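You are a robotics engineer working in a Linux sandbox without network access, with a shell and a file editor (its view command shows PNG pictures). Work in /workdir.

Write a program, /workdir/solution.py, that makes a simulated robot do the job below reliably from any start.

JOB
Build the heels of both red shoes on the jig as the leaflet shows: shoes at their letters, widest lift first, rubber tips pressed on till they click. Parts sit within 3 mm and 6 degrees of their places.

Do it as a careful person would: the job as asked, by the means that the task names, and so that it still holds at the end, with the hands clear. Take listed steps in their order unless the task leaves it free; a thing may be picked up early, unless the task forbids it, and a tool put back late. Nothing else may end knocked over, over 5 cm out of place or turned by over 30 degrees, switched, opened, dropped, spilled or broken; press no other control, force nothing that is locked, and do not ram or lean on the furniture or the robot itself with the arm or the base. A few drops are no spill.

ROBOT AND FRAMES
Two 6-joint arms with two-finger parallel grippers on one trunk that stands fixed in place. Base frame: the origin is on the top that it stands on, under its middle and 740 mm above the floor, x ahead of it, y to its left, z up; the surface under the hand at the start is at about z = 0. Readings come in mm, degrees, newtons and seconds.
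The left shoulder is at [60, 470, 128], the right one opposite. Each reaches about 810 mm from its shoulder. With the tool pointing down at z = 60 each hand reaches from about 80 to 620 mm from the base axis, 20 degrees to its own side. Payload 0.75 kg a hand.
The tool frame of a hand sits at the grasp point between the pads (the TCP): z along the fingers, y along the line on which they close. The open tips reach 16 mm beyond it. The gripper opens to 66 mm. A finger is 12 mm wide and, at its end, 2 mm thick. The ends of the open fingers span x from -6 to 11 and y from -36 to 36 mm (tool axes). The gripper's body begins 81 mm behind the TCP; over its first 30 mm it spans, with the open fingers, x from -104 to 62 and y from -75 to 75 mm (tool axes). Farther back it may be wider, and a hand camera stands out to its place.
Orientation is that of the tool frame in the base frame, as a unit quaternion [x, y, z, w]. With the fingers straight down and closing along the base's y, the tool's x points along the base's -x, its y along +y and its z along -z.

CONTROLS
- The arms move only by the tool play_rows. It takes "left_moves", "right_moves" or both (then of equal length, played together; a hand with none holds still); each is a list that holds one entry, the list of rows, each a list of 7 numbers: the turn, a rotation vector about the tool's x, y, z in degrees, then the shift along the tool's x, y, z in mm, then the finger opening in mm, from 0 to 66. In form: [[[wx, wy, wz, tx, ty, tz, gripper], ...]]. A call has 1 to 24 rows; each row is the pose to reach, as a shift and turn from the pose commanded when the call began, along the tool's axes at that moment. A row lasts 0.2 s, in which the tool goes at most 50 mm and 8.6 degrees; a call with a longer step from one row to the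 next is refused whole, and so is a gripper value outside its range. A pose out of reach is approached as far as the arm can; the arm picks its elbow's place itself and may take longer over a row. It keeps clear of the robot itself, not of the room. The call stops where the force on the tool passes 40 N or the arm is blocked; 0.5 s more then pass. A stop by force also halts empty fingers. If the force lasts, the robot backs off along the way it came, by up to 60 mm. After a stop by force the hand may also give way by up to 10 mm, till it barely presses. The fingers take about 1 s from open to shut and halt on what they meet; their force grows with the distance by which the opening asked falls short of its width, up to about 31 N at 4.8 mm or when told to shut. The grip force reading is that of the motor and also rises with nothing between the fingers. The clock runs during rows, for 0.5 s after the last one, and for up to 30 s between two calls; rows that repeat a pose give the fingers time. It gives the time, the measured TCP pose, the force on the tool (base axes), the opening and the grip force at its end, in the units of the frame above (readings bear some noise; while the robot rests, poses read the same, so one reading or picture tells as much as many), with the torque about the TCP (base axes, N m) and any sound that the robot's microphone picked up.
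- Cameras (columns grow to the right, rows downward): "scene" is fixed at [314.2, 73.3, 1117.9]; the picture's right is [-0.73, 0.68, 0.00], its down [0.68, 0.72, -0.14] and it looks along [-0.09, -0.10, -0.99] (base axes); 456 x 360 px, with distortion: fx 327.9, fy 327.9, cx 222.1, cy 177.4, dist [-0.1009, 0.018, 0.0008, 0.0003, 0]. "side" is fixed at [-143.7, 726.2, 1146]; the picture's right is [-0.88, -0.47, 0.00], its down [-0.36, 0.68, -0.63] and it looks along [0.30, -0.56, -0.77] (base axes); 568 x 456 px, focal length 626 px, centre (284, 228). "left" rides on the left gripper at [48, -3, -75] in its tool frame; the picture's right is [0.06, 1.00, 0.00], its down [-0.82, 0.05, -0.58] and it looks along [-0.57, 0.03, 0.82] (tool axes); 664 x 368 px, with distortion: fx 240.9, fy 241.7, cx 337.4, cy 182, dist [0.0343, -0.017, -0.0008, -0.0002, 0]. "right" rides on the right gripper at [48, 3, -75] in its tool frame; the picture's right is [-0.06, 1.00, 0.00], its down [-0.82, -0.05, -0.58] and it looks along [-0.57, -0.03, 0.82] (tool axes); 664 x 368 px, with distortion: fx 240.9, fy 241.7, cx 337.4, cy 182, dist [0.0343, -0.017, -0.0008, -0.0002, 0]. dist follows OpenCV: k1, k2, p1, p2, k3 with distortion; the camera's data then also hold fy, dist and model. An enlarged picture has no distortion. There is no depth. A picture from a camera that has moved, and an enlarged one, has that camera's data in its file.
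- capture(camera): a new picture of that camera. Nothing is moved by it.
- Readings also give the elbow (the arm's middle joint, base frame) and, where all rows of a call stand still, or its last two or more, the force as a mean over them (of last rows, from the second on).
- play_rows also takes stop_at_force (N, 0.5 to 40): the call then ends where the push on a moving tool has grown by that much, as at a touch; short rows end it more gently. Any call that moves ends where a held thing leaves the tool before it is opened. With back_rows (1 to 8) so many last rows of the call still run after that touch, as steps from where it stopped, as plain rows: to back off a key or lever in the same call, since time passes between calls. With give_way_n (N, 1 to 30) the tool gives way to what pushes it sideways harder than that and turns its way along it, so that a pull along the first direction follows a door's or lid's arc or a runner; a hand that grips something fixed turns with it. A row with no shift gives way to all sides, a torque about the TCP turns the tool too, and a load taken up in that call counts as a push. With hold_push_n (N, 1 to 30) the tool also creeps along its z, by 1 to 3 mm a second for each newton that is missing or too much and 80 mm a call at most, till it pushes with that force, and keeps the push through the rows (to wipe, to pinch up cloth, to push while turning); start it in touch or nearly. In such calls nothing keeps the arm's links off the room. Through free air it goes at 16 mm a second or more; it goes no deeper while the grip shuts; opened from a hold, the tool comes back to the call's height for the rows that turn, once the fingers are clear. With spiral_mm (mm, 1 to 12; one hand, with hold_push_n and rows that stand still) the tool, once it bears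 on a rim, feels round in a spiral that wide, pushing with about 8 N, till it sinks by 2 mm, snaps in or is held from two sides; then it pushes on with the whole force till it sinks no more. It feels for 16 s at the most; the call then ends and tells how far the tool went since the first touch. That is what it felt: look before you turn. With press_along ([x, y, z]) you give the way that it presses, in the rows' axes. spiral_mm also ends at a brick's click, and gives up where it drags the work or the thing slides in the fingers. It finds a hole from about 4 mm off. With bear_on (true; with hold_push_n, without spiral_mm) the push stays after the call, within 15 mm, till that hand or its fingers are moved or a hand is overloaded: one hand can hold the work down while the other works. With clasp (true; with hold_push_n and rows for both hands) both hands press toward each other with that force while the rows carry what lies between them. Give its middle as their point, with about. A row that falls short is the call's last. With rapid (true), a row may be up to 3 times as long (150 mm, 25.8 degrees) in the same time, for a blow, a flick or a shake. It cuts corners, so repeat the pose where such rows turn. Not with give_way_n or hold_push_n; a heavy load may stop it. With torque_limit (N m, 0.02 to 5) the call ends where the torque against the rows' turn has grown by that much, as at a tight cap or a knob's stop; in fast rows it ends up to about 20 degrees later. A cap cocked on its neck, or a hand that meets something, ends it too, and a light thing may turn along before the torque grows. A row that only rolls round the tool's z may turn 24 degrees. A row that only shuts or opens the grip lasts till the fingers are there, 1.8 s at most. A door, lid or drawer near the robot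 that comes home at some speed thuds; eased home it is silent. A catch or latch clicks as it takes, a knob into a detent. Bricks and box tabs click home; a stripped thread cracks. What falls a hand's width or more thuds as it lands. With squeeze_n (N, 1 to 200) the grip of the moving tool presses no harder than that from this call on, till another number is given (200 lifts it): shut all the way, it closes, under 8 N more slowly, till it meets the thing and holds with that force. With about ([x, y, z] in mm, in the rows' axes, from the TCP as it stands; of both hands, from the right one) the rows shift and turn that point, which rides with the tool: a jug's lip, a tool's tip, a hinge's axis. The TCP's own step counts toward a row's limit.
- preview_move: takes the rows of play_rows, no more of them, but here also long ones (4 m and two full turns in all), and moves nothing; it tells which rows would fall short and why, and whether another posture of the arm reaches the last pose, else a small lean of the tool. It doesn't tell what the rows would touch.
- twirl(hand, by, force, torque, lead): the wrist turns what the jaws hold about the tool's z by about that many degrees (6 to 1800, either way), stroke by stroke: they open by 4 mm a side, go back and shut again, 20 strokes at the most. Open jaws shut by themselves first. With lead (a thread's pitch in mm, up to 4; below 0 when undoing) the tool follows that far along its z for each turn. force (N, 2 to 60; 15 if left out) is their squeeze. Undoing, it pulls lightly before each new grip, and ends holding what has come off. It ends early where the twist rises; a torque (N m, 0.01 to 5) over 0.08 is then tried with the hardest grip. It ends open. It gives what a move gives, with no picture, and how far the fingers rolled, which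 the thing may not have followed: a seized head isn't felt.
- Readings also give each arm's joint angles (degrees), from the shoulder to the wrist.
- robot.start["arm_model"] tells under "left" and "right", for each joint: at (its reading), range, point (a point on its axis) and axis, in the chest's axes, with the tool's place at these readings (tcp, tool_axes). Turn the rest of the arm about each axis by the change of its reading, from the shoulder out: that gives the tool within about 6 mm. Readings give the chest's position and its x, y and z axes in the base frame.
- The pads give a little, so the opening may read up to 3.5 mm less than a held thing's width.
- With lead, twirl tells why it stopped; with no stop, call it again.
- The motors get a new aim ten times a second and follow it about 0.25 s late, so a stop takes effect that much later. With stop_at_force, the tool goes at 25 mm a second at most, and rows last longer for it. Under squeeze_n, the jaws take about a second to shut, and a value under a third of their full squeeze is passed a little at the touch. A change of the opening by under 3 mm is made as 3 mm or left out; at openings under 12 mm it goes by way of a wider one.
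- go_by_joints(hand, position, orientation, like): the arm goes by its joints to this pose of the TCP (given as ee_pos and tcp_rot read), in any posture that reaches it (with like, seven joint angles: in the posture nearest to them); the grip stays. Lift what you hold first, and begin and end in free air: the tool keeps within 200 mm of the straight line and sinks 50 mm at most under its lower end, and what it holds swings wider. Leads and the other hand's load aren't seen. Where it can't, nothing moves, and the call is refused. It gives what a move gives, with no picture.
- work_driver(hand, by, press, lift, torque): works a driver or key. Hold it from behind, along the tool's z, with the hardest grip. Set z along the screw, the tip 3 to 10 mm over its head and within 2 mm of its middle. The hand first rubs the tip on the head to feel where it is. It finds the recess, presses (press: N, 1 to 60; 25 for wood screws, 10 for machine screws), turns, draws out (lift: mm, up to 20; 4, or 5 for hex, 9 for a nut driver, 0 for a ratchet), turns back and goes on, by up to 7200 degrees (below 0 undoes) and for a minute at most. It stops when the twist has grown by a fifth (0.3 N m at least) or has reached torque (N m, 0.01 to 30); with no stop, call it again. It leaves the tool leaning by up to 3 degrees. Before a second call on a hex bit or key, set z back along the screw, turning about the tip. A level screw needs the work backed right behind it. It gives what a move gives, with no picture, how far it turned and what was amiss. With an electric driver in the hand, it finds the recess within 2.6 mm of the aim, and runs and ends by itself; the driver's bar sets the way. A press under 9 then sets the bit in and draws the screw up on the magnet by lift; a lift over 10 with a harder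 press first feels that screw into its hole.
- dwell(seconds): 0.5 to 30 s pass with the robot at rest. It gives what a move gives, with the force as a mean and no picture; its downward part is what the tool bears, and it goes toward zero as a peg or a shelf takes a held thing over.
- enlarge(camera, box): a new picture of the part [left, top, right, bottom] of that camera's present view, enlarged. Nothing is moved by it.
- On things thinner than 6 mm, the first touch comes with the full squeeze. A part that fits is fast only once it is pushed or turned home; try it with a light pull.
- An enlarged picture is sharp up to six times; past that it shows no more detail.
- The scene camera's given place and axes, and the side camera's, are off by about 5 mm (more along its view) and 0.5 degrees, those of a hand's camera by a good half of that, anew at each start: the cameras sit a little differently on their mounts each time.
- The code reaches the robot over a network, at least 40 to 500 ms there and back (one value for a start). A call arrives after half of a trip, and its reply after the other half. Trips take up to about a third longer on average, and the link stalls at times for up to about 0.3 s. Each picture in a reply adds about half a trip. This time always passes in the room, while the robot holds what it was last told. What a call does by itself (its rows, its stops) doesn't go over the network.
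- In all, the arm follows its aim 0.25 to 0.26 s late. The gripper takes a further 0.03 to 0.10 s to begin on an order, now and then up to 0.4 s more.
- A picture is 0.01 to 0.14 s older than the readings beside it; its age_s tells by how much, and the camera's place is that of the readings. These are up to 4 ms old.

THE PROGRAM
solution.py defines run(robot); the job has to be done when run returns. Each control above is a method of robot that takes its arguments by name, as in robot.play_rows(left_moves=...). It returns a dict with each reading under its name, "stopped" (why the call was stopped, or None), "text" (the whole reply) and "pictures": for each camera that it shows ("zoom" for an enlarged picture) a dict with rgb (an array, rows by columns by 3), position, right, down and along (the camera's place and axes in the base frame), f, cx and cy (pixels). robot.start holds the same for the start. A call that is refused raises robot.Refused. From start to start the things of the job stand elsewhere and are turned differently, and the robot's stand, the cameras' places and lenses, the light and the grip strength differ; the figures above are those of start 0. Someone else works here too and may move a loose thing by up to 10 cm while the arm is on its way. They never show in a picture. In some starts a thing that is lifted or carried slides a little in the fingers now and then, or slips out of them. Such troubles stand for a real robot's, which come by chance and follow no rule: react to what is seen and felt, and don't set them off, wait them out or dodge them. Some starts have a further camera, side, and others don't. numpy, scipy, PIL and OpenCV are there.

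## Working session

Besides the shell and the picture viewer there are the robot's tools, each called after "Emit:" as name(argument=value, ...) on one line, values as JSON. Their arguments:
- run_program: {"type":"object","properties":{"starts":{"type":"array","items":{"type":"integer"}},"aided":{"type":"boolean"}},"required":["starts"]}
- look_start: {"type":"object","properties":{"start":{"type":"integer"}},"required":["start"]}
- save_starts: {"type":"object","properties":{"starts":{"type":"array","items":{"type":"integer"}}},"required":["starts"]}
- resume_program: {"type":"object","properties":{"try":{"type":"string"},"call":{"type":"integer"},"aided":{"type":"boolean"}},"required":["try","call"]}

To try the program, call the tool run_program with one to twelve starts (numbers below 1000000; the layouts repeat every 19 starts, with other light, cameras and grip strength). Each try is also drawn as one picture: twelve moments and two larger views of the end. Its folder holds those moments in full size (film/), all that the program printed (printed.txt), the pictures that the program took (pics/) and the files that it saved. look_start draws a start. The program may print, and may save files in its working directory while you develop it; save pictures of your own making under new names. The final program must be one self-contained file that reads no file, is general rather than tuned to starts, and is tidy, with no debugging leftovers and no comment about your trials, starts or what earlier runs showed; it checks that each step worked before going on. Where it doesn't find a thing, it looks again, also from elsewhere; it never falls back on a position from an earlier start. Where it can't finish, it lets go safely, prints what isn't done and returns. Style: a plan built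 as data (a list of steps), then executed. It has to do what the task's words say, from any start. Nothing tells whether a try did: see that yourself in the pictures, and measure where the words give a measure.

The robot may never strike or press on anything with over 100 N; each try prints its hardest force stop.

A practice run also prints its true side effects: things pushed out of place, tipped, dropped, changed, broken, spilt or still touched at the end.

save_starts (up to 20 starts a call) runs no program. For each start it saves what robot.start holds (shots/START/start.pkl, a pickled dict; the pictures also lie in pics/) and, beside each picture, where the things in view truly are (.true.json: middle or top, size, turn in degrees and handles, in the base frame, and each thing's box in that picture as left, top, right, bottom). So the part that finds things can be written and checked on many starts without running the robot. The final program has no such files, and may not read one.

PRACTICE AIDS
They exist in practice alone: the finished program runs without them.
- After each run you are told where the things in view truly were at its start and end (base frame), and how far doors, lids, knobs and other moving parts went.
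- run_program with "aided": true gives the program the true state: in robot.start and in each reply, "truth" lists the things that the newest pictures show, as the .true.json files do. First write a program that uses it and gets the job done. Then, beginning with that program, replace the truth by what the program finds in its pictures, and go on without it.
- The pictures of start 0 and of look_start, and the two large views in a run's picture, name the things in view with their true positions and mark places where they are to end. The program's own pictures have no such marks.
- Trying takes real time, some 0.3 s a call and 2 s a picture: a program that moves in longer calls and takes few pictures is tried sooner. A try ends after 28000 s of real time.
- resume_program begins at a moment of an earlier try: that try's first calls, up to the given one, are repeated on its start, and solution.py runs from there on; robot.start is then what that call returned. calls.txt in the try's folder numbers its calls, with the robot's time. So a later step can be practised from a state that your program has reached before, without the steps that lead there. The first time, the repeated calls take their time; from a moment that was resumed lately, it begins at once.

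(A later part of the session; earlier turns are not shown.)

```bash
cd /workdir && cat src/d_vision.py src/e_arm.py
```

```text
# ---------------------------------------------------------------- seeing

Fit = namedtuple("Fit", "pose information pull support count surprise colour")
STILL = np.zeros(6)


def sample(image, places):
    places = places.astype(np.float32)
    return cv2.remap(image, places[..., 0], places[..., 1], cv2.INTER_LINEAR, borderMode=cv2.BORDER_REPLICATE)


class Picture:
    """A hand camera's picture, with the part that the fingers hide masked out."""

    BINS = 8

    def __init__(self, data, camera, fingers, opening):
        self.camera = camera
        self.rgb = cv2.GaussianBlur(data["rgb"].astype(np.float32), (0, 0), 0.7)
        self.focal = np.array([data["f"], data.get("fy", data["f"])])
        self.centre = np.array([data["cx"], data["cy"]]) - 0.5
        self.distortion = data.get("dist", np.zeros(5))
        self.height, self.width = self.rgb.shape[:2]
        self.whole = np.pad(np.ones((self.height - 8, self.width - 8), np.uint8), 4)
        self.free = self.whole.copy()
        to_camera = inv(camera.pose) @ fingers.pose
        for sign, border in ((-1, -2000), (1, 2000)):
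            outer, *tip, inner = self.project(placed(to_camera, finger_lines(sign, opening)))
            shoulder = tip[0] + (outer - tip[0]) * 1.8
            foot = tip[-1] + (inner - tip[-1]) * 4
            corners = np.int32([(border, shoulder[1] - 40), shoulder, *tip, foot, (border, foot[1])])
            cv2.fillPoly(self.free, [corners], 0)
        self.free = cv2.erode(self.free, np.ones((9, 9), np.uint8))
        self.likeness = {}

    def project(self, points):
        """Pixels of points given in the camera's axes."""
        depth = np.maximum(points[..., 2], 1e-3)
        x, y = points[..., 0] / depth, points[..., 1] / depth
        k1, k2, p1, p2, k3 = self.distortion
        r2 = np.minimum(x * x + y * y, 3.0)
        gain = 1 + r2 * (k1 + r2 * (k2 + r2 * k3))
        return np.stack([x * gain + 2 * p1 * x * y + p2 * (r2 + 2 * x * x),
                         y * gain + 2 * p2 * x * y + p1 * (r2 + 2 * y * y)], axis=-1) * self.focal + self.centre

    def cells(self, pixels):
        """Rows and columns of pixels; those outside fall on the masked border."""
        return (np.clip(pixels[..., 1] + 0.5, 0, self.height - 1).astype(int),
                np.clip(pixels[..., 0] + 0.5, 0, self.width - 1).astype(int))

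    @cached_property
    def gradient(self):
        """The gradient of the channel that changes most, relative to the brightness."""
        level = self.rgb.mean(axis=2, keepdims=True) + 40
        dx, dy = (cv2.Sobel(self.rgb, -1, *order, scale=1 / 8) / level for order in ((1, 0), (0, 1)))
        channel = (dx * dx + dy * dy).argmax(axis=2)[..., None]
        return tuple(np.take_along_axis(part, channel, 2)[..., 0] for part in (dx, dy))

    @cached_property
    def faint(self):
        """The weakest gradient that stands out from the grain."""
        return max(0.012, 2.2 * np.median(np.hypot(*self.gradient)[self.free > 0]))

    @cached_property
    def edge_distance(self):
        """For each direction, how far each pixel is from an edge that runs that way."""
        dx, dy = self.gradient
        scale = 100 / self.faint
        edges = cv2.Canny(*(np.int16(np.clip(part * scale, -9000, 9000)) for part in (dx, dy)), 110, 220, L2gradient=True)
        direction = np.arctan2(dy, dx) / np.pi * self.BINS
        return np.array([cv2.distanceTransform(
            np.uint8(~((edges > 0) & (abs((direction - k + self.BINS / 2) % self.BINS - self.BINS / 2) < 0.9))),
            cv2.DIST_L2, 3) for k in range(self.BINS)])

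    @cached_property
    def logs(self):
        return np.log(cv2.GaussianBlur(self.rgb, (0, 0), 1.2) + 8)

    def colour(self, name):
        """How much each pixel is like the named colour, from 0 to 1."""
        if name not in self.likeness:
            logs, (warm, yellow, level) = self.logs, COLOURS[name]
            leeway = 0.075 + 0.17 * np.hypot(warm, yellow)
            miss = (((logs[..., 0] - logs[..., 1] - warm) ** 2 + (logs[..., 1] - logs[..., 2] - yellow) ** 2) / leeway ** 2
                    + ((logs.max(axis=2) - np.log(level + 8)) / 0.5) ** 2)
            self.likeness[name] = 1 / (1 + (miss / 3.5) ** 2)
        return self.likeness[name]

    def edges(self, shape, frames, chosen=slice(None)):
        """The shape's edge samples: places before the camera, pixels, normals and whether they face it."""
        points, along = placed(frames, shape.points[chosen]), turned(frames, shape.along[chosen])
        eye = -np.einsum("...ji,...j->...i", frames[..., :3, :3], frames[..., :3, 3])
        sight = eye[..., None, :] - shape.points[chosen]
        sight /= (sight * sight).sum(axis=-1, keepdims=True) ** 0.5
        one, other = ((sight * faces[chosen]).sum(axis=-1) for faces in (shape.face, shape.other_face))
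        crease = (one > 0) & (other * shape.wall[chosen] * self.focal[0] > 2.2 * points[..., 2])
        facing = np.where(shape.painted[chosen], one > 0.2, (one * other < 0) | crease)
        run = along[..., :2] * points[..., 2:] - points[..., :2] * along[..., 2:]
        return points, self.project(points), unit(run[..., ::-1] * [-1, 1]), facing & (points[..., 2] > 20)

    def tint(self, shape, frame):
        """The colour that a plain shape shows at this pose, as logarithms."""
        if shape.plain:
            pixels = self.project(placed(frame, shape.patches[0][1]))
            shown = self.free[self.cells(pixels)] > 0
            if shown.any():
                return np.median(np.log(self.rgb[self.cells(pixels[shown])] + 8), axis=0)
        return None

    def nearest_edges(self, pixels, normals, painted, reach, tint):
        """How far along each normal the best edge lies, and how strong it is."""
        steps = np.arange(-np.ceil(reach) - 2, np.ceil(reach) + 2.1, 0.5)
        line = pixels[:, None] + steps[:, None] * normals[:, None]
        aside = (normals[:, ::-1] * [1, -1])[:, None]
        profile = sum(sample(self.rgb, line + k * aside) for k in (-1, 0, 1)) / 3
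        slope = profile[:, 4:-2] - profile[:, 2:-4]
        strength = np.where(painted[:, None], np.maximum(slope.mean(axis=2), 0), np.sqrt((slope ** 2).mean(axis=2)))
        before, here, after = strength[:, :-2], strength[:, 1:-1], strength[:, 2:]
        contrast = here / (profile[:, 4:-4].mean(axis=2) + 40) * ((here >= before) & (here > after))
        if tint is not None:
            inside = np.log(profile[:, :-8] + 8) - tint
            contrast *= np.hypot(inside.std(axis=2) / 0.16, (inside.mean(axis=2) + 0.12) / 0.7) < 1
        best = (np.sqrt(contrast) * np.exp(-0.5 * (steps[4:-4] / (0.7 * reach)) ** 2)).argmax(axis=1)
        before, here, after, contrast = (part[np.arange(len(best)), best] for part in (before, here, after, contrast))
        return steps[4:-4][best] + np.clip(0.25 * (before - after) / (before + after - 2 * here - 1e-9), -.3, .3), contrast

    def leverage(self, points, normals):
        """How the edges move along their normals with a twist in the camera's axes."""
        slope = np.c_[normals, -(normals * points[:, :2]).sum(axis=1) / points[:, 2]] * self.focal[0] / points[:, 2:]
        return np.c_[np.cross(points, slope) * DEG, slope]

    def colour_score(self, shape, frames):
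        total = 0
        for name, points, facing, weight in shape.patches:
            seen = placed(frames, points)
            cells = self.cells(self.project(seen))
            shown = self.free[cells] * ((turned(frames, facing) * seen).sum(axis=-1) < 0)
            total = total + weight * ((self.colour(name)[cells] - 0.4) * shown).sum(axis=-1)
        return total

    def blob_score(self, shape, frames):
        """How much a plain shape stands out at these poses: of its colour within, and of another around."""
        (name, inner, *_), (_, outer, *_) = shape.patches[:2]
        within, around = (self.cells(self.project(placed(frames, points))) for points in (inner, outer))
        contrast = norm(self.logs[around] - np.median(self.logs[within], axis=1, keepdims=True), axis=2)
        return ((self.colour(name)[within] * self.free[within]).mean(axis=1) - 0.25) * np.tanh(contrast / 0.12).mean(axis=1)

    def score(self, shape, frames, slack, mask):
        """How well the shape matches at each of these poses, give or take slack pixels."""
        chosen = slice(None, None, 1 + len(shape.points) // (130 if slack > 3 else 260))
        _, pixels, normals, facing = self.edges(shape, frames, chosen)
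        cells = self.cells(pixels)
        direction = np.rint(np.arctan2(normals[..., 1], normals[..., 0]) / np.pi * self.BINS).astype(int) % self.BINS
        match = np.maximum(1 - self.edge_distance[(direction, *cells)] / (2 * slack), 0)
        edges = ((match - 0.25) * facing * mask[cells]).sum(axis=-1) / (facing.sum(axis=-1) + 1)
        return edges + 0.6 * self.colour_score(shape, frames)


def hidden(points, eye, solids):
    """Which points lie in or behind one of these convex solids, seen from the eye."""
    result = np.zeros(len(points), bool)
    for planes in solids:
        outside = points @ planes[:, :3].T + planes[:, 3]
        gap = outside.max(axis=1, keepdims=True)
        margin = np.clip(gap - 1, -1.5, 1.5)
        start, end = eye @ planes[:, :3].T + planes[:, 3] - margin, outside - margin
        crossing = start / (start - end + 1e-9)
        enter = np.where(start > end, crossing, 0).max(axis=1)
        leave = np.where(start < end, crossing, 1).min(axis=1)
        result |= (enter < leave) | (gap[:, 0] < -1.5)
    return result


class Sighting:
    """The attempt to see one thing in one picture, supposing that it may have moved by some leeway."""

    def __init__(self, picture, thing, others, leeway=STILL):
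        self.picture, self.thing, self.shape, self.leeway = picture, thing, thing.shape, leeway
        self.mask = picture.free if self.shape.solids else picture.whole
        self.blockers = [(inv(other.pose) @ picture.camera.pose, other.shape.solids)
                         for other in others if other is not thing and other.found]
        self.expected, jacobian = self.relation()
        root = adjoint(self.expected @ thing.pivot) * leeway
        self.cov = jacobian @ thing.belief.cov @ jacobian.T + root @ root.T + 1e-6 * np.eye(6)

    def relation(self):
        return self.thing.seen_from(self.picture.camera)

    def visible(self, frame):
        points, pixels, _, facing = self.picture.edges(self.shape, frame)
        shown = np.flatnonzero(facing & (self.mask[self.picture.cells(pixels)] > 0))
        for to_other, solids in [(inv(frame), self.shape.solids)] + self.blockers:
            shown = shown[~hidden(placed(to_other, points[shown]), to_other[:3, 3], solids)]
        return shown

    def doubt(self, shown):
        """By how many pixels these edges may lie off their expected places, and their leverage."""
        points, _, normals, _ = self.picture.edges(self.shape, self.expected, shown)
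        leverage = self.picture.leverage(points, normals)
        return np.sqrt(np.percentile((leverage @ self.cov * leverage).sum(axis=1), 85)), leverage

    def search(self, random, doubt, leverage):
        """The best matching pose among those that the belief allows, by a narrowing random search."""
        stiffness, prior = leverage.T @ leverage / len(leverage), inv(self.cov)
        slack = np.clip(doubt / 3, 2, 12)
        twists = random.multivariate_normal(np.zeros(6), 1.5 * self.cov, int(np.clip(60 * doubt ** 1.3, 400, 6000)))
        for _ in range(4 + int(2 * np.log2(slack))):
            scores = (self.picture.score(self.shape, exp(twists) @ self.expected, slack, self.mask)
                      - 0.004 * (twists @ prior * twists).sum(axis=1))
            best = twists[np.argsort(-scores)[:30]]
            step = inv(prior + stiffness * (2.5 / slack) ** 2)
            twists = np.r_[best, np.repeat(best, 12, axis=0) + random.multivariate_normal(np.zeros(6), step, 360)]
            slack = max(1.5, slack * 0.72)
        return exp(best[0]) @ self.expected

    def fit(self, frame, reach):
        """Draws the shape's edges onto those of the picture, from this pose on."""
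        picture, prior = self.picture, inv(self.cov)
        for round_ in range(7):
            if round_ in (0, 3):
                shown, tint = self.visible(frame), picture.tint(self.shape, frame)
            if len(shown) < 6:
                return None
            points, pixels, normals, _ = picture.edges(self.shape, frame, shown)
            scale = picture.focal[0] / points[:, 2]
            offsets, contrast = picture.nearest_edges(pixels, normals, self.shape.painted[shown], reach, tint)
            variance = 0.3 ** 2 + (0.15 * scale) ** 2 + (0.6 * picture.faint / (contrast + 1e-6)) ** 2
            share = np.minimum(self.shape.length[shown] * scale / 10, 1) * (contrast > 0.7 * picture.faint)
            leverage, step = picture.leverage(points, normals), np.zeros(6)
            strayed = log(frame @ inv(self.expected))
            for _ in range(3):
                left = offsets - leverage @ step
                weights = share / variance / (1 + left ** 2 / (2 * variance + (reach - 1.5) ** 2 / 4))
                information = leverage.T @ (leverage * weights[:, None])
                step = np.linalg.solve(information + prior, leverage.T @ (weights * offsets) - prior @ strayed)
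            frame, reach = exp(step) @ frame, max(1.5, reach * 0.7)
        left, strayed = offsets - leverage @ step, strayed + step
        agree = (abs(left) < 0.7 + 0.25 * scale) & (contrast > picture.faint)
        return Fit(frame, information, leverage.T @ (weights * left), agree.mean(), len(shown),
                   strayed @ prior @ strayed, picture.colour_score(self.shape, frame))

    def attempt(self, random, wanted):
        """The thing's fit, or None if too little of it is in view to judge."""
        shown = self.visible(self.expected)
        if len(shown) < 12:
            return None
        doubt, leverage = self.doubt(shown)
        if doubt > 2.5 and not wanted and len(shown) < 45:
            return None
        fit = self.fit(self.expected, np.clip(2.5 * doubt, 2, 6)) if doubt < 4 or self.thing.found else None
        if doubt > 1.5 and not (fit and fit.support > 0.85):
            other = self.fit(self.search(random, doubt, leverage), 3)
            fit = max(filter(None, (fit, other)), key=merit, default=None)
        return fit

    def accept(self, fit):
        noise = np.diag(np.square(spread(0.04, 0.04, 0.1, 0.1)))
        damping = inv(np.eye(6) + fit.information @ noise)
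        self.thing.loosen(self.leeway)
        self.thing.belief.absorb(self.relation, fit.pose, damping @ fit.information, damping @ fit.pull)
        self.thing.found = True


def merit(fit):
    return fit.support * fit.count / (fit.count + 10) + 0.3 * fit.colour - 0.003 * fit.surprise


def credible(fit):
    return fit is not None and fit.support > 0.5 + 2 / fit.count and fit.surprise < 45


# ---------------------------------------------------------------- the arms

JOINTS = [0, 1, 3, 4, 5, 6]
OPEN = 66.0
FINGER_REACH = 16.7
# Where the two corners of a fingertip lie on the tool's x.
FINGERTIP = (-1.9, 8.2)
# The elbow's bend at the arm's longest reach, and the least with which it does fine work.
FULL_STRETCH, LEAST_BEND = 26.0, 55.0
# How far the joints may stand off their readings: for good, and changing with the posture.
BIAS = np.array([2.0, 2.0, 2.0, 3.0, 3.0, 3.0])
FLEX = np.array([0.15, 0.25, 0.3, 0.25, 0.3, 0.25])
# Each joint comes up to a precise pose from this far off, so that its friction is the same every time.
# The shoulder always comes from above; the others come the way that they will go on.
RUN_UP = np.array([0.8, -2.2, -1.5, 1.0, 1.3, 1.5])
EITHER_WAY = np.array([True, False, True, True, True, True])
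# How far shoulder and elbow give way, in degrees for each N m.
COMPLIANCE = np.array([0, 0.39, 0.305, 0, 0, 0])


class Arm:
    """One arm: its readings, the pose last commanded, and the frames that truly ride on it."""

    def __init__(self, robot, side, belief):
        self.robot, self.side, self.belief = robot, side, belief
        start, model = robot.start, robot.start["arm_model"][side]
        chest = compose(np.transpose(start["chest axes"]), start["chest position"])
        axes, points = unit(np.array(model["axis"])[JOINTS]), np.array(model["point"])[JOINTS]
        self.screws = np.c_[axes, DEG * np.cross(points, axes)] @ adjoint(chest).T
        self.home = chest @ compose(Rotation.from_matrix(np.transpose(model["tool_axes"])).as_matrix(), model["tcp"])
        self.home_angles = np.array(model["at"])[JOINTS]
        self.range = np.array(model["range"], float)[JOINTS].T
        self.limits = self.range + [[2], [-2]]
        self.limits[0, 2] = FULL_STRETCH
        self.stand = belief.add(Frame(np.eye(4)), spread(0.15, 0.1, 2, 2))
        self.bias, self.flex = belief.add(Offsets(), BIAS), belief.add(Offsets(), FLEX)
        self.angles = self.home_angles
        self.note(start)
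        self.lens = inv(self.reading) @ self.camera_reading(start["pictures"][side])
        self.camera = belief.add(Frame(self.lens, self), spread(0.4, 0.4, 2.5, 2.5))
        self.fingers = belief.add(Thing(f"{side} fingers", finger_shape(OPEN), self), spread(0.3, 0.3, 0.6, 0.6))
        self.aim, self.grip, self.load, self.sounds = self.reading, OPEN, None, ""
        self.lag, self.slack, self.wound, self.visited = np.zeros(6), np.zeros(6), RUN_UP, self.angles

    # ------------------------------------------------------------ kinematics

    def forward(self, angles):
        """The tool's pose at these joint angles, and its Jacobian."""
        frame, columns = np.eye(4), []
        for screw, link in zip(self.screws, exp(self.screws * (angles - self.home_angles)[:, None])):
            columns.append(adjoint(frame) @ screw)
            frame = frame @ link
        return frame @ self.home, np.transpose(columns)

    def inverse(self, goal, angles, limits):
        """The joint angles that come closest to the goal, the tool's place counting before its lean."""
        for _ in range(40):
            frame, jacobian = self.forward(angles)
            jacobian, miss = adjoint(inv(frame)) @ jacobian, log(inv(frame) @ goal)
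            step = np.linalg.solve(jacobian.T @ jacobian + 0.02 * np.eye(6), jacobian.T @ miss)
            free = (angles + step > limits[0]) & (angles + step < limits[1])
            if not free.all():
                step[~free] = (np.clip(angles + step, *limits) - angles)[~free]
                step[free] = np.linalg.lstsq(jacobian[:, free], miss - jacobian[:, ~free] @ step[~free], rcond=None)[0]
            angles = np.clip(angles + step / max(1, abs(step).max() / 15), *limits)
            if abs(step).max() < 0.003:
                break
        return angles

    def posture(self, goal):
        """The joint readings at which the tool truly stands at the goal, and by how much it falls short."""
        offsets, goal = self.bias.value + self.flex.value, inv(self.stand.pose) @ goal
        results = []
        for seed in [self.angles + offsets] + [np.r_[self.home_angles[:3], 0, 90, roll] for roll in (0, -120, 120)]:
            angles = self.inverse(goal, seed, self.limits)
            results.append((angles - offsets, norm(log(inv(goal) @ self.forward(angles)[0])) + 99 * (angles[4] < 8)))
            if results[-1][1] < 0.1:
                break
        return min(results, key=lambda result: round(result[1]))

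    def angles_for(self, goal):
        return self.posture(goal)[0]

    def state(self):
        stand, jacobian = self.stand.state()
        frame, columns = self.forward(self.angles + self.bias.value + self.flex.value)
        jacobian[:, self.bias.at] = jacobian[:, self.flex.at] = adjoint(stand) @ columns
        return stand @ frame @ self.remainder, jacobian

    @property
    def pose(self):
        return self.state()[0]

    # ------------------------------------------------------------ readings

    @staticmethod
    def camera_reading(data):
        axes = np.transpose([data["right"], data["down"], data["along"]])
        return compose(Rotation.from_matrix(axes).as_matrix(), data["position"])

    def set_reading(self, reading, rough_angles):
        angles = self.inverse(reading, rough_angles, self.range)
        keep = np.exp(-0.5 * (norm(angles - self.angles) / 35) ** 2)
        self.flex.value = self.flex.value * keep
        self.belief.loosen(self.flex, FLEX * np.sqrt(1.003 - keep ** 2), keep)
        self.reading, self.angles = reading, angles
        self.remainder = inv(self.forward(angles)[0]) @ reading

    def note(self, reply):
        read = {key.removeprefix(self.side + "_"): value for key, value in reply.items()}
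        self.set_reading(compose(Rotation.from_quat(read["tcp_rot"]).as_matrix(), read["ee_pos"]),
                         np.array(read["joint angles"])[JOINTS])
        self.width, self.force, self.reply = read["width"], np.array(read["contact_force"]), reply

    def photograph(self):
        data = self.robot.capture(camera=self.side)["pictures"][self.side]
        self.set_reading(self.camera_reading(data) @ inv(self.lens), self.angles)
        return Picture(data, self.camera, self.fingers, self.width)

    def trail(self):
        """How far the joints are behind their command."""
        return self.inverse(self.aim, self.angles, self.range) - self.angles

    # ------------------------------------------------------------ moving

    def aim_at(self, angles):
        return self.forward(np.clip(angles + self.lag, *self.limits))[0]

    def play(self, aims):
        """Commands these poses in turn."""
        for first in range(0, len(aims), 24):
            steps = [inv(self.aim) @ aim for aim in aims[first:first + 24]]
            rows = [[*turn_of(step).tolist(), *step[:3, 3].tolist(), self.grip] for step in steps]
            try:
                self.note(self.robot.play_rows(**{f"{self.side}_moves": [rows]}))
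            except self.robot.Refused as refusal:
                raise Setback(f"a move of the {self.side} arm was refused: {refusal}") from None
            stopped, short = self.reply["stopped"], "out of reach" in self.reply["text"]
            self.aim = self.reading if stopped else self.aim_at(self.angles) if short else self.aim @ steps[-1]
            self.sounds += str(self.reply.get("heard") or "")
            if self.load and self.width < 25:
                thing = self.let_go()
                thing.found = False
                raise Setback(f"the {thing.name} is not in the fingers")
            if stopped or short:
                raise Setback(f"the {self.side} arm was {stopped or 'out of reach'}")

    def let_go(self, parent=None):
        thing, self.load = self.load, None
        thing.hand_to(parent)
        return thing

    def route(self, postures, pace):
        """Commands that lead through these postures: straight, or joint by joint where the wrist swings far."""
        aims, last = [self.aim], self.angles
        for angles in postures:
            if abs(angles - last)[3:].max() < 60:
                aims += between(aims[-1], self.aim_at(angles), pace)
            else:
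                for part in stages(abs(angles - last).max() / 4):
                    aim = self.aim_at(last + part * (angles - last))
                    short = offset(aims[-1], aim)[2] < 8 and norm((aim - aims[-1])[:3, 3]) < 45
                    aims += [aim] if short else between(aims[-1], aim, pace)
            last = angles
        return aims[1:]

    def move(self, *goals, pace=36.0):
        """Takes the tool through these true poses."""
        self.play(self.route([self.angles_for(goal) for goal in goals], pace))

    def approach(self, goal, away=UP, via=(), pace=36.0):
        """Brings the tool to the goal from the side away, with its joints' friction taken up."""
        angles = self.angles_for(goal)
        leaving = self.angles_for(pose(*10 * away) @ goal) - angles
        run_up = np.where(EITHER_WAY & (leaving * RUN_UP < -0.1 * RUN_UP ** 2), -RUN_UP, RUN_UP)
        self.lag += (np.sign(self.wound) - np.sign(run_up)) * self.slack / 2
        self.wound, again = run_up, abs(angles - self.visited).max() < 3 and (run_up == self.wound).all()
        aims = self.route([self.angles_for(way) for way in via] + [angles + run_up], pace)
        self.play(aims + [self.aim_at(angles + run_up * part) for part in (1, 0.7, 0.45, 0.25, 0.1, 0, 0)])
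        self.lag += (np.clip(self.trail(), -12, 12) - self.lag) * (0.6 if again else 1)
        self.visited = angles

    def gauge_friction(self):
        """Measures how much command each joint swallows when it turns back."""
        self.approach(self.pose)
        self.play(between(self.aim, self.aim_at(self.angles + 1.5 * self.wound), 15))
        self.slack = np.minimum(abs(self.trail() - self.lag), abs(RUN_UP))

    def advance(self, goal, away=UP, extra=0.0):
        """Goes on to the goal, pushing by up to extra beyond it; gives how far the tool stays short of it."""
        end = self.aim_at(self.angles_for(goal))
        self.play(between(self.aim, end, 5) + [end])
        while (short := offset(self.pose, goal, away)[1]) > 0.8 and extra > 0:
            push = min(short + 0.3, extra)
            extra -= push
            self.play([pose(*-push * part * away) @ self.aim for part in (0.5, 1, 1)])
        return short

    def effort(self, force):
        """The further command with which the joints pull the tool straight up with this force."""
        frame, jacobian = self.forward(self.angles)
        return force * COMPLIANCE * (adjoint(pose(*-frame[:3, 3])) @ jacobian)[5] / DEG / 1000

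    def push(self, forces, done):
        """Pushes straight down with each of these forces in turn till done(), and eases off again."""
        start = self.aim
        angles = self.angles + self.trail()
        for force in forces:
            aim = self.forward(angles - self.effort(force))[0]
            self.play(between(self.aim, aim, 6) + [aim])
            if done():
                break
        self.play(between(self.aim, start, 12))

    def rise(self, height, weight=0.0, pace=14.0):
        """Goes straight up, making up for the joints' friction and for a new load of this weight."""
        here = self.pose
        angles = self.angles_for(raised(here, height))
        way = np.sign(self.angles_for(raised(here, 10)) - self.angles_for(here))
        turning = (way * self.wound > 0) & (abs(angles - self.angles) > 0.7)
        extra = np.where(turning, way * self.slack, 0) + self.effort(weight)
        first = self.aim_at(self.angles + extra)
        self.play(between(self.aim, first, 15) + between(first, self.aim_at(angles + extra), pace))

        self.grip = opening
        self.play([self.aim])
```

```bash
cd /workdir && cat dbg.py mk.py st.sh tr.sh tp.py; python tp.py 021
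```

```text
# ================= development appendix
import pickle as _pk, time as _time, traceback as _tb
np.set_printoptions(precision=1, suppress=True, linewidth=200)
_D = dict(log=[], n=-1, img=None, job=None, out=None, t0=_time.process_time(), draw=True, stop=None, dir='.')
def _say(*a):
    print(*a, file=_D['out'], flush=True)
def _p(T):
    return '%s ypr%s' % (T[:3, 3], Rotation.from_matrix(T[:3, :3]).as_euler('ZYX', degrees=True))
class _Rec:
    def __init__(s, r):
        s._r = r; s.start = r.start; s.Refused = r.Refused
    def __getattr__(s, k):
        def f(**kw):
            r = getattr(s._r, k)(**kw); _D['log'].append((k, kw, r)); return r
        return f
def _flush():
    if _D['img'] is not None and _D['draw']: cv2.imwrite(_D['dir'] + '/v%03d.jpg' % _D['n'], _D['img'][:, :, ::-1], [1, 88])
    _D['img'] = None
def _wrap(cls, name):
    def deco(g):
        f = getattr(cls, name); setattr(cls, name, lambda *a, **k: g(f, *a, **k))
    return deco
@_wrap(Arm, 'photograph')
def _(f, s):
    _flush(); p = f(s); _D['n'] += 1; p.n = _D['n']
    raw = _D['log'][-1][2]['pictures'][s.side]['rgb']
    im = cv2.resize(raw, None, fx=2, fy=2, interpolation=cv2.INTER_CUBIC)
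    for c in cv2.findContours(cv2.resize(p.free, None, fx=2, fy=2), cv2.RETR_LIST, cv2.CHAIN_APPROX_SIMPLE)[0]: cv2.polylines(im, [c], True, (90, 90, 255), 1)
    _D['img'] = im; _say('PIC', _D['n'], s.side, 'call', len(_D['log']), 'tool', _p(s.pose @ pose(pitch=180)), 'cpu %.0f' % (_time.process_time() - _D['t0'])); return p
def _draw(s, fit, ok):
    shown = s.visible(fit.pose)
    if not len(shown): return
    pts, px, nn, _ = s.picture.edges(s.shape, fit.pose, shown); off, con = s.picture.nearest_edges(px, nn, s.shape.painted[shown], 1.5, s.picture.tint(s.shape, fit.pose))
    good = (abs(off) < .7 + .25 * 241 / pts[:, 2]) & (con > s.picture.faint)
    if ok: _D.setdefault('res', []).append((s.thing.name, s.picture.n, fit.pose, shown, off, con))
    for u, g in zip(px, good): cv2.circle(_D['img'], tuple(np.int32((u * 2 + .5) * 16)), 18, ((0, 255, 255) if g else (255, 0, 255)) if ok else (255, 255, 0), -1, cv2.LINE_AA, 4)
@_wrap(Sighting, 'attempt')
def _(f, s, rnd, wanted):
    fit = f(s, rnd, wanted); s.wanted = wanted
    if fit is None:
        if wanted: _say('   ', s.thing.name, 'no fit')
    elif not credible(fit):
        _say('    -', s.thing.name, 'n%d sup%.2f sur%.0f col%.2f' % (fit.count, fit.support, fit.surprise, fit.colour))
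        if s.thing.found or s.thing.name[-4:] in ('shoe', 'oard', 'jig'): _draw(s, fit, False)
    return fit
@_wrap(Sighting, 'accept')
def _(f, s, fit):
    old = s.thing.value; f(s, fit); _draw(s, fit, True); t = s.thing
    if getattr(s, 'wanted', True) and 'fingers' not in t.name or fit.surprise > 15 or fit.support < .7:
        v = t.value if not isinstance(t.parent, Arm) else pose(pitch=180) @ t.value
        _say('    +', t.name, 'n%d sup%.2f sur%.0f col%.2f' % (fit.count, fit.support, fit.surprise, fit.colour) + ' WIDE%.0f' % s.leeway[1] * bool(s.leeway[1] > 1), 'in', getattr(t.parent, 'name', 'hand' if t.parent else 'room'), _p(v), 'sd', np.sqrt(np.diag(t.belief.cov)[t.at]))
@_wrap(Arm, 'play')
def _(f, s, aims):
  try: return f(s, aims)
  finally:
    y = s.reply
    _say('  play', s.side, len(aims), 't%.0f' % y['clock'], _p(s.pose @ pose(pitch=180)), 'trail', s.reading[:3, 3] - s.aim[:3, 3], 'F', s.force, 'w', s.width, y['stopped'] or '', *[f'{k}={v}' for k, v in y.items() if 'sound' in k or 'hear' in k])
def _tell(name):
    @_wrap(Job, name)
    def _(f, s, *a, **k):
        r = f(s, *a, **k); _say(' ==', name, r); return r
_tell('hunt')
@_wrap(Setback, '__init__')
def _(f, s, t):
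    f(s, t); _say('SETBACK', t, 'call', len(_D['log'])); _D.setdefault('sb', []).append(t[:70])
@_wrap(Job, 'choose_grasp')
def _(f, s, *a):
    r = f(s, *a); _say(' == grasp', _p(r @ pose(pitch=180))); return r
@_wrap(Arm, 'advance')
def _(f, s, goal, *a, **k):
    r = f(s, goal, *a, **k); _say(' == advance %.1f' % r, 'miss', (s.pose - goal)[:3, 3]); return r
def _named(j):
    N = {t.name: t for t in j.things}
    for d, a in j.arms.items(): N.update({d + ' ' + k: getattr(a, k) for k in ('stand', 'bias', 'flex', 'camera', 'fingers')}); N[d] = a
    return N
def _snap(j):
    I = {id(v): k for k, v in _named(j).items()}; ix = lambda o: None if o is None else I[id(o)]; B = j.belief.blocks
    return dict(cov=j.belief.cov.astype(np.float32), names=[ix(b) for b in B], blocks=[(b.value.copy(), ix(getattr(b, 'parent', None)), getattr(b, 'found', None)) for b in B],
                arms={d: (a.angles.copy(), a.reading.copy(), a.remainder.copy(), a.width, ix(a.load)) for d, a in j.arms.items()})
def _restore(j, S):
    N = _named(j); N[None] = None; names = S.get('names')
    if not names:
        LR = ('left', 'right'); names = [d + ' ' + k for d in LR for k in ('stand', 'bias', 'flex', 'camera', 'fingers')] + ['jig'] + [d + ' ' + k for k in ('board', 'shoe') for d in LR] + [d + ' ' + k for d in LR for k in PARTS]
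        N.update({i: N[k] for i, k in enumerate(names + list(LR))}); S = dict(S, arms=dict(zip(LR, S['arms'])))
    at = np.concatenate([np.arange(N[k].at.start, N[k].at.stop) for k in names]); j.belief.cov = np.eye(len(j.belief.cov)); j.belief.cov[np.ix_(at, at)] = S['cov']
    for k, (v, p, f) in zip(names, S['blocks']):
        b = N[k]; b.value = v.copy()
        if isinstance(b, Frame): b.parent = N[p]
        if f is not None: b.found = f
    for d, (q, r, m, w, l) in S['arms'].items(): a = N[d]; a.angles, a.reading, a.remainder, a.width, a.load = q, r, m, w, N[l]
@_wrap(Job, 'look')
def _(f, s, arm, *w, **k):
    a = _snap(s); n = _D['n'] + 1
    try: return f(s, arm, *w, **k)
    finally: _D.setdefault('snaps', {})[n] = (arm.side, [t.name for t in w], a, _snap(s))
@_wrap(Scene, '__init__')
def _(f, s, r):
    f(s, r); _D['job'] = s
def _step(st):
    def g(*a):
        if _D['stop'] and _D['stop'] in st.text: raise KeyboardInterrupt
        _say('STEP', st.text, 'call', len(_D['log'])); return st.action(*a)
    return st._replace(action=g)
PLAN = [_step(s) for s in PLAN]
_run = run
def run(robot):
    _D['out'] = open(_D['dir'] + '/trace.txt', 'w')
    try: _run(_Rec(robot))
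    except KeyboardInterrupt: pass
    except Exception: _say(_tb.format_exc()); print(_tb.format_exc()[-600:])
    _flush()
    for a in _D['job'].arms.values(): _say(a.side, 'bias', a.bias.value, 'mount', log(inv(a.lens) @ a.camera.value), 'fingers', log(a.fingers.value), 'stand', log(a.stand.value), 'lag', a.lag, 'slack', a.slack)
    if _D['dir'] == '.': _pk.dump(dict(start=robot.start, log=_D['log'], res=_D.get('res'), snaps=_D.get('snaps')), open('rec.pkl', 'wb'))
import glob,sys
s=''.join(open(f).read() for f in sorted(glob.glob('/workdir/src/*.py'))).rstrip('\n')+'\n'
open('/workdir/main.py','w').write(s)
if len(sys.argv)>1 and sys.argv[1]=='final': open('/workdir/solution.py','w').write(s)
elif len(sys.argv)>1: open('/workdir/solution.py','w').write(s+'\n\n'+open('/workdir/dbg.py').read()+'\n'+' '.join(sys.argv[2:])+'\n')
#!/bin/bash
# st.sh RUN : steps and setbacks, compact
for f in /workdir/runs/$1*/trace.txt; do echo "## $f"; grep -E '^(STEP|SETBACK|Traceback|  File|[A-Za-z]*Error)' $f | sed 's/STEP //; s/ the / /g; s/ shoe on jig//; s/ on \(left\|right\) shoe/ \1/; s/ call /@/; s/SETBACK/!!/; s/put //' | cut -c1-110 | tr '\n' ';'; echo; done
#!/bin/bash
# tr.sh RUN from-pattern [nlines]
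f=$(ls /workdir/runs/$1*/trace.txt); sed -n "/$2/,\$p" $f | head -${3:-80} | sed 's/  */ /g; s/\[ /[/g; s/ \]/]/g' | cut -c1-190
"tp.py RUN : true jumps of things between pictures"
import sys,glob,pickle,numpy as np
for d in sorted(glob.glob(f'/workdir/runs/{sys.argv[1]}*')):
    R=pickle.load(open(d+'/rec.pkl','rb')); print('##',d[14:])
    known={}; n=-1
    for i,(k,kw,r) in enumerate([('start',{},R['start'])]+R['log']):
        n+=k=='capture'
        if k=='play_rows': continue
        for t in r.get('truth') or []:
            if 'centre' not in t or 'dust' in t['name']: continue
            c=np.array(t['centre']); L=known.setdefault(t['name'],[]); 
            two='lift' in t['name'] or 'tip' in t['name']
            if L and min(np.linalg.norm(c-x) for x in L)<4: continue
            if len(L)<1+two and i==0: L.append(c); continue
            hands=[np.array(r.get(s+'_ee_pos',(0,0,999))) for s in ('left','right')]
            if k=='capture': hands=[np.array(r['pictures'][kw['camera']]['position'])-[-48,0,75]]
            L.append(c)
            if min(np.linalg.norm(c-h) for h in hands)>(60 if two else 75): print('  pic',n,'call',i,t['name'],c,'yaw',t.get('yaw'),'tilt',t.get('tilt'))
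## 021_start20
  pic 44 call 118 brown heel lift [245.  23. 115.] yaw -1.0 tilt 0
  pic 53 call 142 brown heel lift [245. 127. 115.] yaw 0.0 tilt 0
  pic 71 call 189 cream heel lift [245. 127. 122.] yaw 1.0 tilt 0
  pic 88 call 233 orange heel lift [245. 127. 129.] yaw 0.0 tilt 0
## 021_start21
  pic 13 call 46 right red shoe [  79. -207.   25.] yaw 118.0 tilt 68
  pic 18 call 59 right red shoe [  80. -206.   94.] yaw 118.0 tilt 68
  pic 65 call 189 brown heel lift [245. 127. 115.] yaw -1.0 tilt 0
  pic 81 call 236 cream heel lift [245. 127. 122.] yaw 0.0 tilt 0
  pic 98 call 284 orange heel lift [245. 126. 129.] yaw 0.0 tilt 0
## 021_start23
  pic 0 call 4 right heel parts board [ 335. -301.   51.] yaw -89.0 tilt 0
  pic 0 call 4 left heel parts board [338. 244.  51.] yaw -92.0 tilt 0
  pic 0 call 4 leaflet [ 593. -130.  133.] yaw -93.0 tilt 0
  pic 38 call 101 brown heel lift [245. -76. 115.] yaw 0.0 tilt 0
  pic 46 call 123 brown heel lift [245.  27. 115.] yaw -2.0 tilt 0
  pic 54 call 144 cream heel lift [245. -76. 122.] yaw 0.0 tilt 0
  pic 65 call 172 cream heel lift [245.  28. 122.] yaw -1.0 tilt 0
  pic 74 call 195 orange heel lift [245. -77. 129.] yaw 0.0 tilt 0
  pic 82 call 216 orange heel lift [245.  28. 129.] yaw -2.0 tilt 0
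## 021_start24
  pic 55 call 150 brown heel lift [245. 127. 115.] yaw 0.0 tilt 0
  pic 72 call 195 cream heel lift [245. 127. 122.] yaw -2.0 tilt 0
## 021_start27
  pic 38 call 106 brown heel lift [245. -26. 115.] yaw 0.0 tilt 0
  pic 49 call 134 brown heel lift [245.  77. 115.] yaw -1.0 tilt 0
  pic 59 call 160 cream heel lift [245. -27. 122.] yaw 0.0 tilt 0
  pic 70 call 187 cream heel lift [245.  76. 122.] yaw 1.0 tilt 0
  pic 79 call 211 orange heel lift [245. -27. 129.] yaw 0.0 tilt 0
## 021_start30
  pic 48 call 133 brown heel lift [245. 127. 115.] yaw 0.0 tilt 0
  pic 67 call 184 cream heel lift [245. 127. 122.] yaw 0.0 tilt 0
  pic 84 call 231 orange heel lift [245. 127. 129.] yaw 0.0 tilt 0
## 021_start35
  pic 38 call 107 brown heel lift [245. -27. 115.] yaw 0.0 tilt 0
  pic 48 call 135 brown heel lift [245.  76. 115.] yaw 0.0 tilt 0
  pic 56 call 158 cream heel lift [245. -27. 122.] yaw 1.0 tilt 0
  pic 65 call 183 cream heel lift [245.  76. 122.] yaw 0.0 tilt 0
  pic 76 call 210 orange heel lift [245. -28. 129.] yaw 0.0 tilt 0
## 021_start37
  pic 38 call 105 brown heel lift [245.  23. 115.] yaw 0.0 tilt 0
  pic 46 call 128 brown heel lift [245. 127. 115.] yaw 1.0 tilt 0
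  pic 64 call 174 cream heel lift [245. 127. 122.] yaw 1.0 tilt 0
  pic 80 call 217 orange heel lift [245. 127. 129.] yaw 0.0 tilt 0
```

```bash
cd /workdir && ./tr.sh 021_start20 'STEP set the right' 95 | cut -c1-170
```

```text
STEP set the right shoe on the jig call 23
 == grasp [58. 3.6 2.] ypr[0. -12. 0.]
 play right 17 t68 [296.2 -103.7 166.1] ypr[7.8 -12.6 -0.5] trail [-1.7 1.8 5.1] F [-0.5 1.5 2.] w 66.0 
PIC 8 right call 25 tool [296.6 -103.8 166.] ypr[7.8 -12.6 -0.4] cpu 32
 + right shoe n108 sup0.95 sur1 col0.43 in room [254.3 -114.1 96.2] ypr[7.9 -0.2 -0.2] sd [0.2 0.1 0.2 1.3 1.1 0.5]
 play right 10 t71 [304.6 -103.6 129.7] ypr[7.8 -12. -0.1] trail [-1.5 2.3 5.1] F [0. 1.7 1.8] w 66.0 
PIC 9 right call 27 tool [304.7 -103.9 129.6] ypr[7.7 -12. -0.1] cpu 32
 + right shoe n110 sup0.96 sur3 col0.42 in room [254.3 -114.1 96.4] ypr[7.9 -0.1 -0.1] sd [0.1 0.1 0.2 1.3 1.1 0.4]
 play right 10 t74 [311.5 -102.9 98.6] ypr[8. -12.1 -0.2] trail [-1.1 2.5 5.3] F [-0.2 0.7 1.7] w 66.0 
 == advance 0.1 miss [0.2 -0.1 0.1]
PIC 10 right call 29 tool [311.4 -102.9 98.9] ypr[8.2 -12. -0.2] cpu 33
 + right shoe n94 sup0.97 sur5 col0.40 in room [254.2 -114.1 96.5] ypr[7.8 -0. -0.1] sd [0.1 0.1 0.2 1.3 1.1 0.4]
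 play right 1 t76 [311. -103.3 98.1] ypr[8. -11.9 -0.2] trail [-1.2 2.3 4.8] F [-0.9 0. 2.9] w 51.2 
 play right 12 t80 [311.3 -103.2 167.8] ypr[8.2 -11.8 -0.3] trail [-2.9 -2.3 -14.] F [-0.4 0. -6.] w 51.2 
PIC 11 right call 32 tool [311.5 -103.1 168.2] ypr[8.2 -11.8 -0.2] cpu 33
 + right shoe n87 sup0.95 sur1 col0.40 in hand [-56.8 -3. 10.4] ypr[-0.2 12. 0.2] sd [0.2 0.2 0.2 0.6 0.6 0.6]
 - left board n12 sup0.67 sur0 col0.01
 play right 20 t85 [218.7 -73.7 168.9] ypr[1.3 -11.9 -1.] trail [-2.7 1.3 0.1] F [-0.3 0.5 -1.2] w 51.2 
PIC 12 right call 34 tool [218.7 -73.7 168.8] ypr[1.3 -12. -1.] cpu 34
 + right shoe n89 sup0.98 sur0 col0.41 in hand [-56.8 -3. 10.3] ypr[-0.2 12. 0.2] sd [0.2 0.2 0.2 0.6 0.6 0.6]
 + jig n123 sup0.96 sur7 col0.23 in room [338.1 86.8 0.3] ypr[0.7 0. 0.] sd [0.1 0.1 0.2 1.2 1.1 0.3]
 play right 10 t88 [312.3 34.6 163.6] ypr[0.9 -11.6 -1.6] trail [-2.8 -0.5 -5.7] F [-3.6 -7.4 -5.4] w 51.1 
 play right 11 t91 [314.7 36.4 158.1] ypr[1.3 -11.7 -0.9] trail [-2.5 1.8 -1.7] F [-2.4 -4.4 -3.5] w 51.1 
PIC 13 right call 37 tool [314.6 36.3 158.] ypr[1.4 -11.8 -1.] cpu 34
 + right shoe n87 sup0.95 sur0 col0.41 in hand [-56.8 -3. 10.4] ypr[-0.2 12.1 0.3] sd [0.2 0.2 0.2 0.6 0.6 0.6]
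 play right 10 t94 [313. 36. 143.7] ypr[0.8 -12. -0.8] trail [-3.1 1.3 -2.9] F [-3.1 -5.9 -4.1] w 51.1 
PIC 14 right call 39 tool [313.4 35.8 144.2] ypr[0.8 -12. -0.7] cpu 35
 + right shoe n86 sup0.95 sur0 col0.42 in hand [-56.8 -3. 10.5] ypr[-0.1 12.2 0.3] sd [0.2 0.2 0.2 0.6 0.6 0.6]
 play right 11 t97 [314.1 36.1 146.] ypr[0.9 -12.1 0.] trail [-2.8 0.8 -2.] F [-1.5 -3.6 -3.2] w 51.1 
PIC 15 right call 41 tool [314.5 36.3 146.] ypr[0.9 -12.1 0.] cpu 35
 + right shoe n86 sup0.95 sur0 col0.41 in hand [-56.7 -2.9 10.5] ypr[-0.2 12.2 0.4] sd [0.2 0.2 0.2 0.6 0.6 0.6]
 play right 7 t100 [320.4 35.8 132.1] ypr[0. -12.4 0.2] trail [3.6 0.2 -0.4] F [2.7 5.4 2.3] w 51.1 
 play right 3 t101 [321.2 35.4 131.4] ypr[0. -12.5 0.2] trail [4.3 -0.2 1.] F [3.2 3.2 3.7] w 51.1 
 == advance 1.4 miss [7.3 -1.2 1.4]
PIC 16 right call 44 tool [321.5 35.3 131.7] ypr[0. -12.6 0.3] cpu 35
 - right shoe n84 sup0.26 sur9 col0.25
 + right shoe n76 sup0.95 sur2 col0.40 WIDE5 in hand [-54.8 -3. 15.9] ypr[-0.2 17.9 1.3] sd [0.2 0.2 0.2 0.6 0.6 0.6]
 play right 7 t105 [321.5 36. 146.4] ypr[0.1 -12.7 0.5] trail [-3.7 -0.3 -10.3] F [-4.1 -9.3 -7.] w 51.1 
SETBACK the right shoe did not go on call 45
STEP set the right shoe on the jig call 45
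PIC 17 right call 46 tool [321.7 36. 147.4] ypr[0.1 -12.7 0.6] cpu 37
 + right shoe n76 sup0.89 sur0 col0.37 in hand [-54.7 -3. 16.1] ypr[-0.2 18.1 1.3] sd [0.2 0.2 0.2 0.6 0.6 0.6]
 play right 25 t112 [216.6 -74.3 176.7] ypr[1.3 -18.1 -0.5] trail [-3.3 0.7 1.7] F [0.1 -0.5 -2.2] w 51.1 
PIC 18 right call 49 tool [216.7 -74.3 176.5] ypr[1.3 -18.1 -0.5] cpu 37
 + right shoe n76 sup0.95 sur0 col0.35 in hand [-54.7 -2.9 16.1] ypr[-0.3 18.1 1.3] sd [0.2 0.2 0.2 0.6 0.6 0.6]
 + jig n108 sup0.96 sur1 col0.16 in room [338. 86.8 0.3] ypr[0.7 0. 0.] sd [0.1 0.1 0.2 1.2 1.1 0.3]
 play right 10 t115 [311.9 36.6 160.5] ypr[0.9 -18. -2.4] trail [-3.6 0.4 -5.3] F [-4.6 -12.3 -7.] w 51.1 
 play right 11 t117 [313.7 37.3 155.1] ypr[1.5 -17.9 -2.] trail [-3.3 2.3 -2.4] F [1.3 2. -0.9] w 51.1 
PIC 19 right call 52 tool [314. 37.4 154.9] ypr[1.5 -17.9 -2.] cpu 38
 + right shoe n76 sup0.93 sur0 col0.38 in hand [-54.8 -2.9 16.2] ypr[-0.3 18.2 1.3] sd [0.2 0.2 0.2 0.6 0.6 0.6]
 play right 11 t121 [313.5 36.6 145.1] ypr[1.3 -18.3 -1.5] trail [-2.9 2.3 -2.3] F [-0.9 -1.3 -2.3] w 51.1 
PIC 20 right call 54 tool [313.6 36.3 145.1] ypr[1.3 -18.3 -1.5] cpu 38
 + right shoe n76 sup0.91 sur0 col0.37 in hand [-54.8 -2.9 16.2] ypr[-0.3 18.2 1.4] sd [0.2 0.2 0.2 0.6 0.6 0.6]
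 play right 7 t123 [313.4 35.6 128.9] ypr[1.1 -18.2 -1.7] trail [-2.6 1.2 -3.3] F [1.6 2.6 -0.8] w 51.1 
 == advance -1.1 miss [0.2 -1.1 -1.1]
PIC 21 right call 56 tool [313.5 35.4 129.1] ypr[1.2 -18.2 -1.7] cpu 38
 + right shoe n76 sup0.93 sur1 col0.38 in hand [-54.6 -2.9 16.5] ypr[-0.3 18.6 1.4] sd [0.2 0.2 0.2 0.6 0.6 0.6]
 play right 7 t126 [313.4 35.4 115.1] ypr[1.1 -18. -1.7] trail [-2.5 1. -0.2] F [-0.1 1.1 0.] w 51.1 
 play right 3 t127 [313.1 35.7 113.8] ypr[1. -18.2 -1.7] trail [-2.8 1.3 0.9] F [-0.4 2.4 3.9] w 51.1 
 == advance 0.8 miss [0.1 -1. 0.8]
PIC 22 right call 59 tool [313.4 35.7 113.9] ypr[1.1 -18.3 -1.6] cpu 39
 + right shoe n76 sup0.88 sur0 col0.38 in hand [-54.7 -2.9 16.6] ypr[-0.3 18.6 1.4] sd [0.2 0.2 0.2 0.6 0.6 0.6]
 play right 1 t128 [313.8 35.9 110.] ypr[1.4 -18.6 -1.7] trail [-2.1 1.5 -2.8] F [-0.3 -1.5 -0.8] w 66.0 
 play right 10 t131 [315.5 34.7 176.4] ypr[0.7 -19.1 -1.1] trail [-1.7 -0.2 -6.6] F [-2. -5.5 -3.3] w 66.0 
 play right 8 t133 [245.7 13. 190.8] ypr[0.1 -5.4 -0.8] trail [3. 1.5 -8.3] F [3.9 9.9 2.8] w 66.0 
PIC 23 right call 63 tool [245.7 13.1 190.9] ypr[0.1 -5.4 -0.8] cpu 39
 + right shoe n146 sup0.95 sur0 col0.61 in jig [-83.6 -52.1 111.5] ypr[-0.3 -0.3 -0.3] sd [0.2 0.2 0.1 0.3 0.3 0.4]
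 play right 15 t138 [289.4 -331.6 239.1] ypr[-0.9 -0.3 0.6] trail [0.4 0.9 -0.2] F [3.5 3.2 2.5] w 66.0 
STEP set the left shoe on the jig call 64
 == grasp [58. -3.6 2.] ypr[0. -12. 0.]
 play left 16 t142 [308.9 254.8 162.7] ypr[-1.8 -12.1 0.5] trail [-1.3 -2.3 3.6] F [-0.9 -0.3 1.5] w 66.0 
PIC 24 left call 66 tool [309.1 254.9 162.5] ypr[-1.9 -12.2 0.5] cpu 41
 + left shoe n108 sup0.96 sur0 col0.45 in room [265.2 261.4 96.4] ypr[-1.8 -0.2 0.1] sd [0.2 0.1 0.2 1.4 1.1 0.5]
 play left 10 t145 [316.6 255.8 130.4] ypr[-1.8 -12.3 -0.1] trail [-0.8 -2.9 4.6] F [0.8 -1.5 1.2] w 66.0 
PIC 25 left call 68 tool [316.5 255.9 130.6] ypr[-1.9 -12.3 -0.] cpu 41
 + jig n79 sup0.67 sur2 col0.13 in room [337.9 86.4 0.4] ypr[0.7 0.1 -0.] sd [0.1 0.1 0.2 1.2 1.1 0.3]
 + left shoe n108 sup0.94 sur1 col0.44 in room [265.3 261.4 96.5] ypr[-1.9 -0.1 0.] sd [0.1 0.1 0.2 1.4 1.1 0.4]
 play left 10 t149 [323.6 256.4 99.] ypr[-2.2 -12.1 -0.1] trail [0.1 -2.7 5.2] F [-0.1 -0.5 2.4] w 66.0 
 == advance 0.5 miss [0.4 0.5 0.6]
PIC 26 left call 70 tool [323.6 256.4 99.1] ypr[-2.3 -12.2 -0.] cpu 42
 + left shoe n88 sup0.94 sur3 col0.43 in room [265.3 261.4 96.7] ypr[-1.9 -0. -0.] sd [0.1 0.1 0.2 1.4 1.1 0.4]
 play left 1 t151 [323.6 256.3 98.8] ypr[-2.1 -12.1 -0.2] trail [-0. -2.7 5.] F [-0.4 -1.2 5.6] w 51.2 
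 play left 12 t154 [324.6 257.2 170.7] ypr[-1.4 -12.5 -0.7] trail [-2.7 2.5 -10.7] F [-0.2 -0.8 -7.7] w 51.2 
PIC 27 left call 73 tool [324.5 257. 171.] ypr[-1.4 -12.6 -0.7] cpu 43
 + left shoe n81 sup0.95 sur0 col0.40 in hand [-57.5 3.2 10.1] ypr[0.2 12.1 -0.1] sd [0.2 0.2 0.2 0.6 0.6 0.6]
 play left 21 t160 [214.9 244.8 174.1] ypr[0.9 -12.2 0.4] trail [-2.6 -0.6 2.8] F [0. -0.9 -1.9] w 51.2 
PIC 28 left call 75 tool [214.6 244.9 174.2] ypr[0.9 -12.3 0.4] cpu 43
 + left shoe n81 sup0.94 sur0 col0.41 in hand [-57.5 3.2 10.2] ypr[0.2 12.2 -0.1] sd [0.2 0.2 0.2 0.6 0.6 0.6]
 + jig n113 sup0.96 sur2 col0.15 in room [337.9 86.4 0.4] ypr[0.7 0.1 -0.] sd [0.1 0.1 0.2 1.2 1.1 0.3]
 play left 10 t163 [310.7 137.7 164.] ypr[1. -11.5 1.6] trail [-4.4 1.1 -2.] F [-3.3 4.8 -4.7] w 51.2 
 play left 10 t165 [313.8 135.5 157.9] ypr[0.1 -12.1 0.5] trail [-2.8 -2.1 1.9] F [0.1 -1.7 -1.3] w 51.2 
PIC 29 left call 78 tool [313.8 135.8 158.] ypr[0. -12. 0.6] cpu 43
 + left shoe n86 sup0.86 sur1 col0.41 in hand [-57.4 3.1 10.] ypr[0.2 12.2 -0.3] sd [0.2 0.2 0.2 0.6 0.6 0.6]
 play left 10 t168 [313.3 135.9 145.6] ypr[0.5 -12. 0.3] trail [-2.4 -2.2 1.8] F [0.2 -1.3 -0.8] w 51.2 
PIC 30 left call 80 tool [313.5 135.8 145.7] ypr[0.5 -12. 0.4] cpu 44
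```

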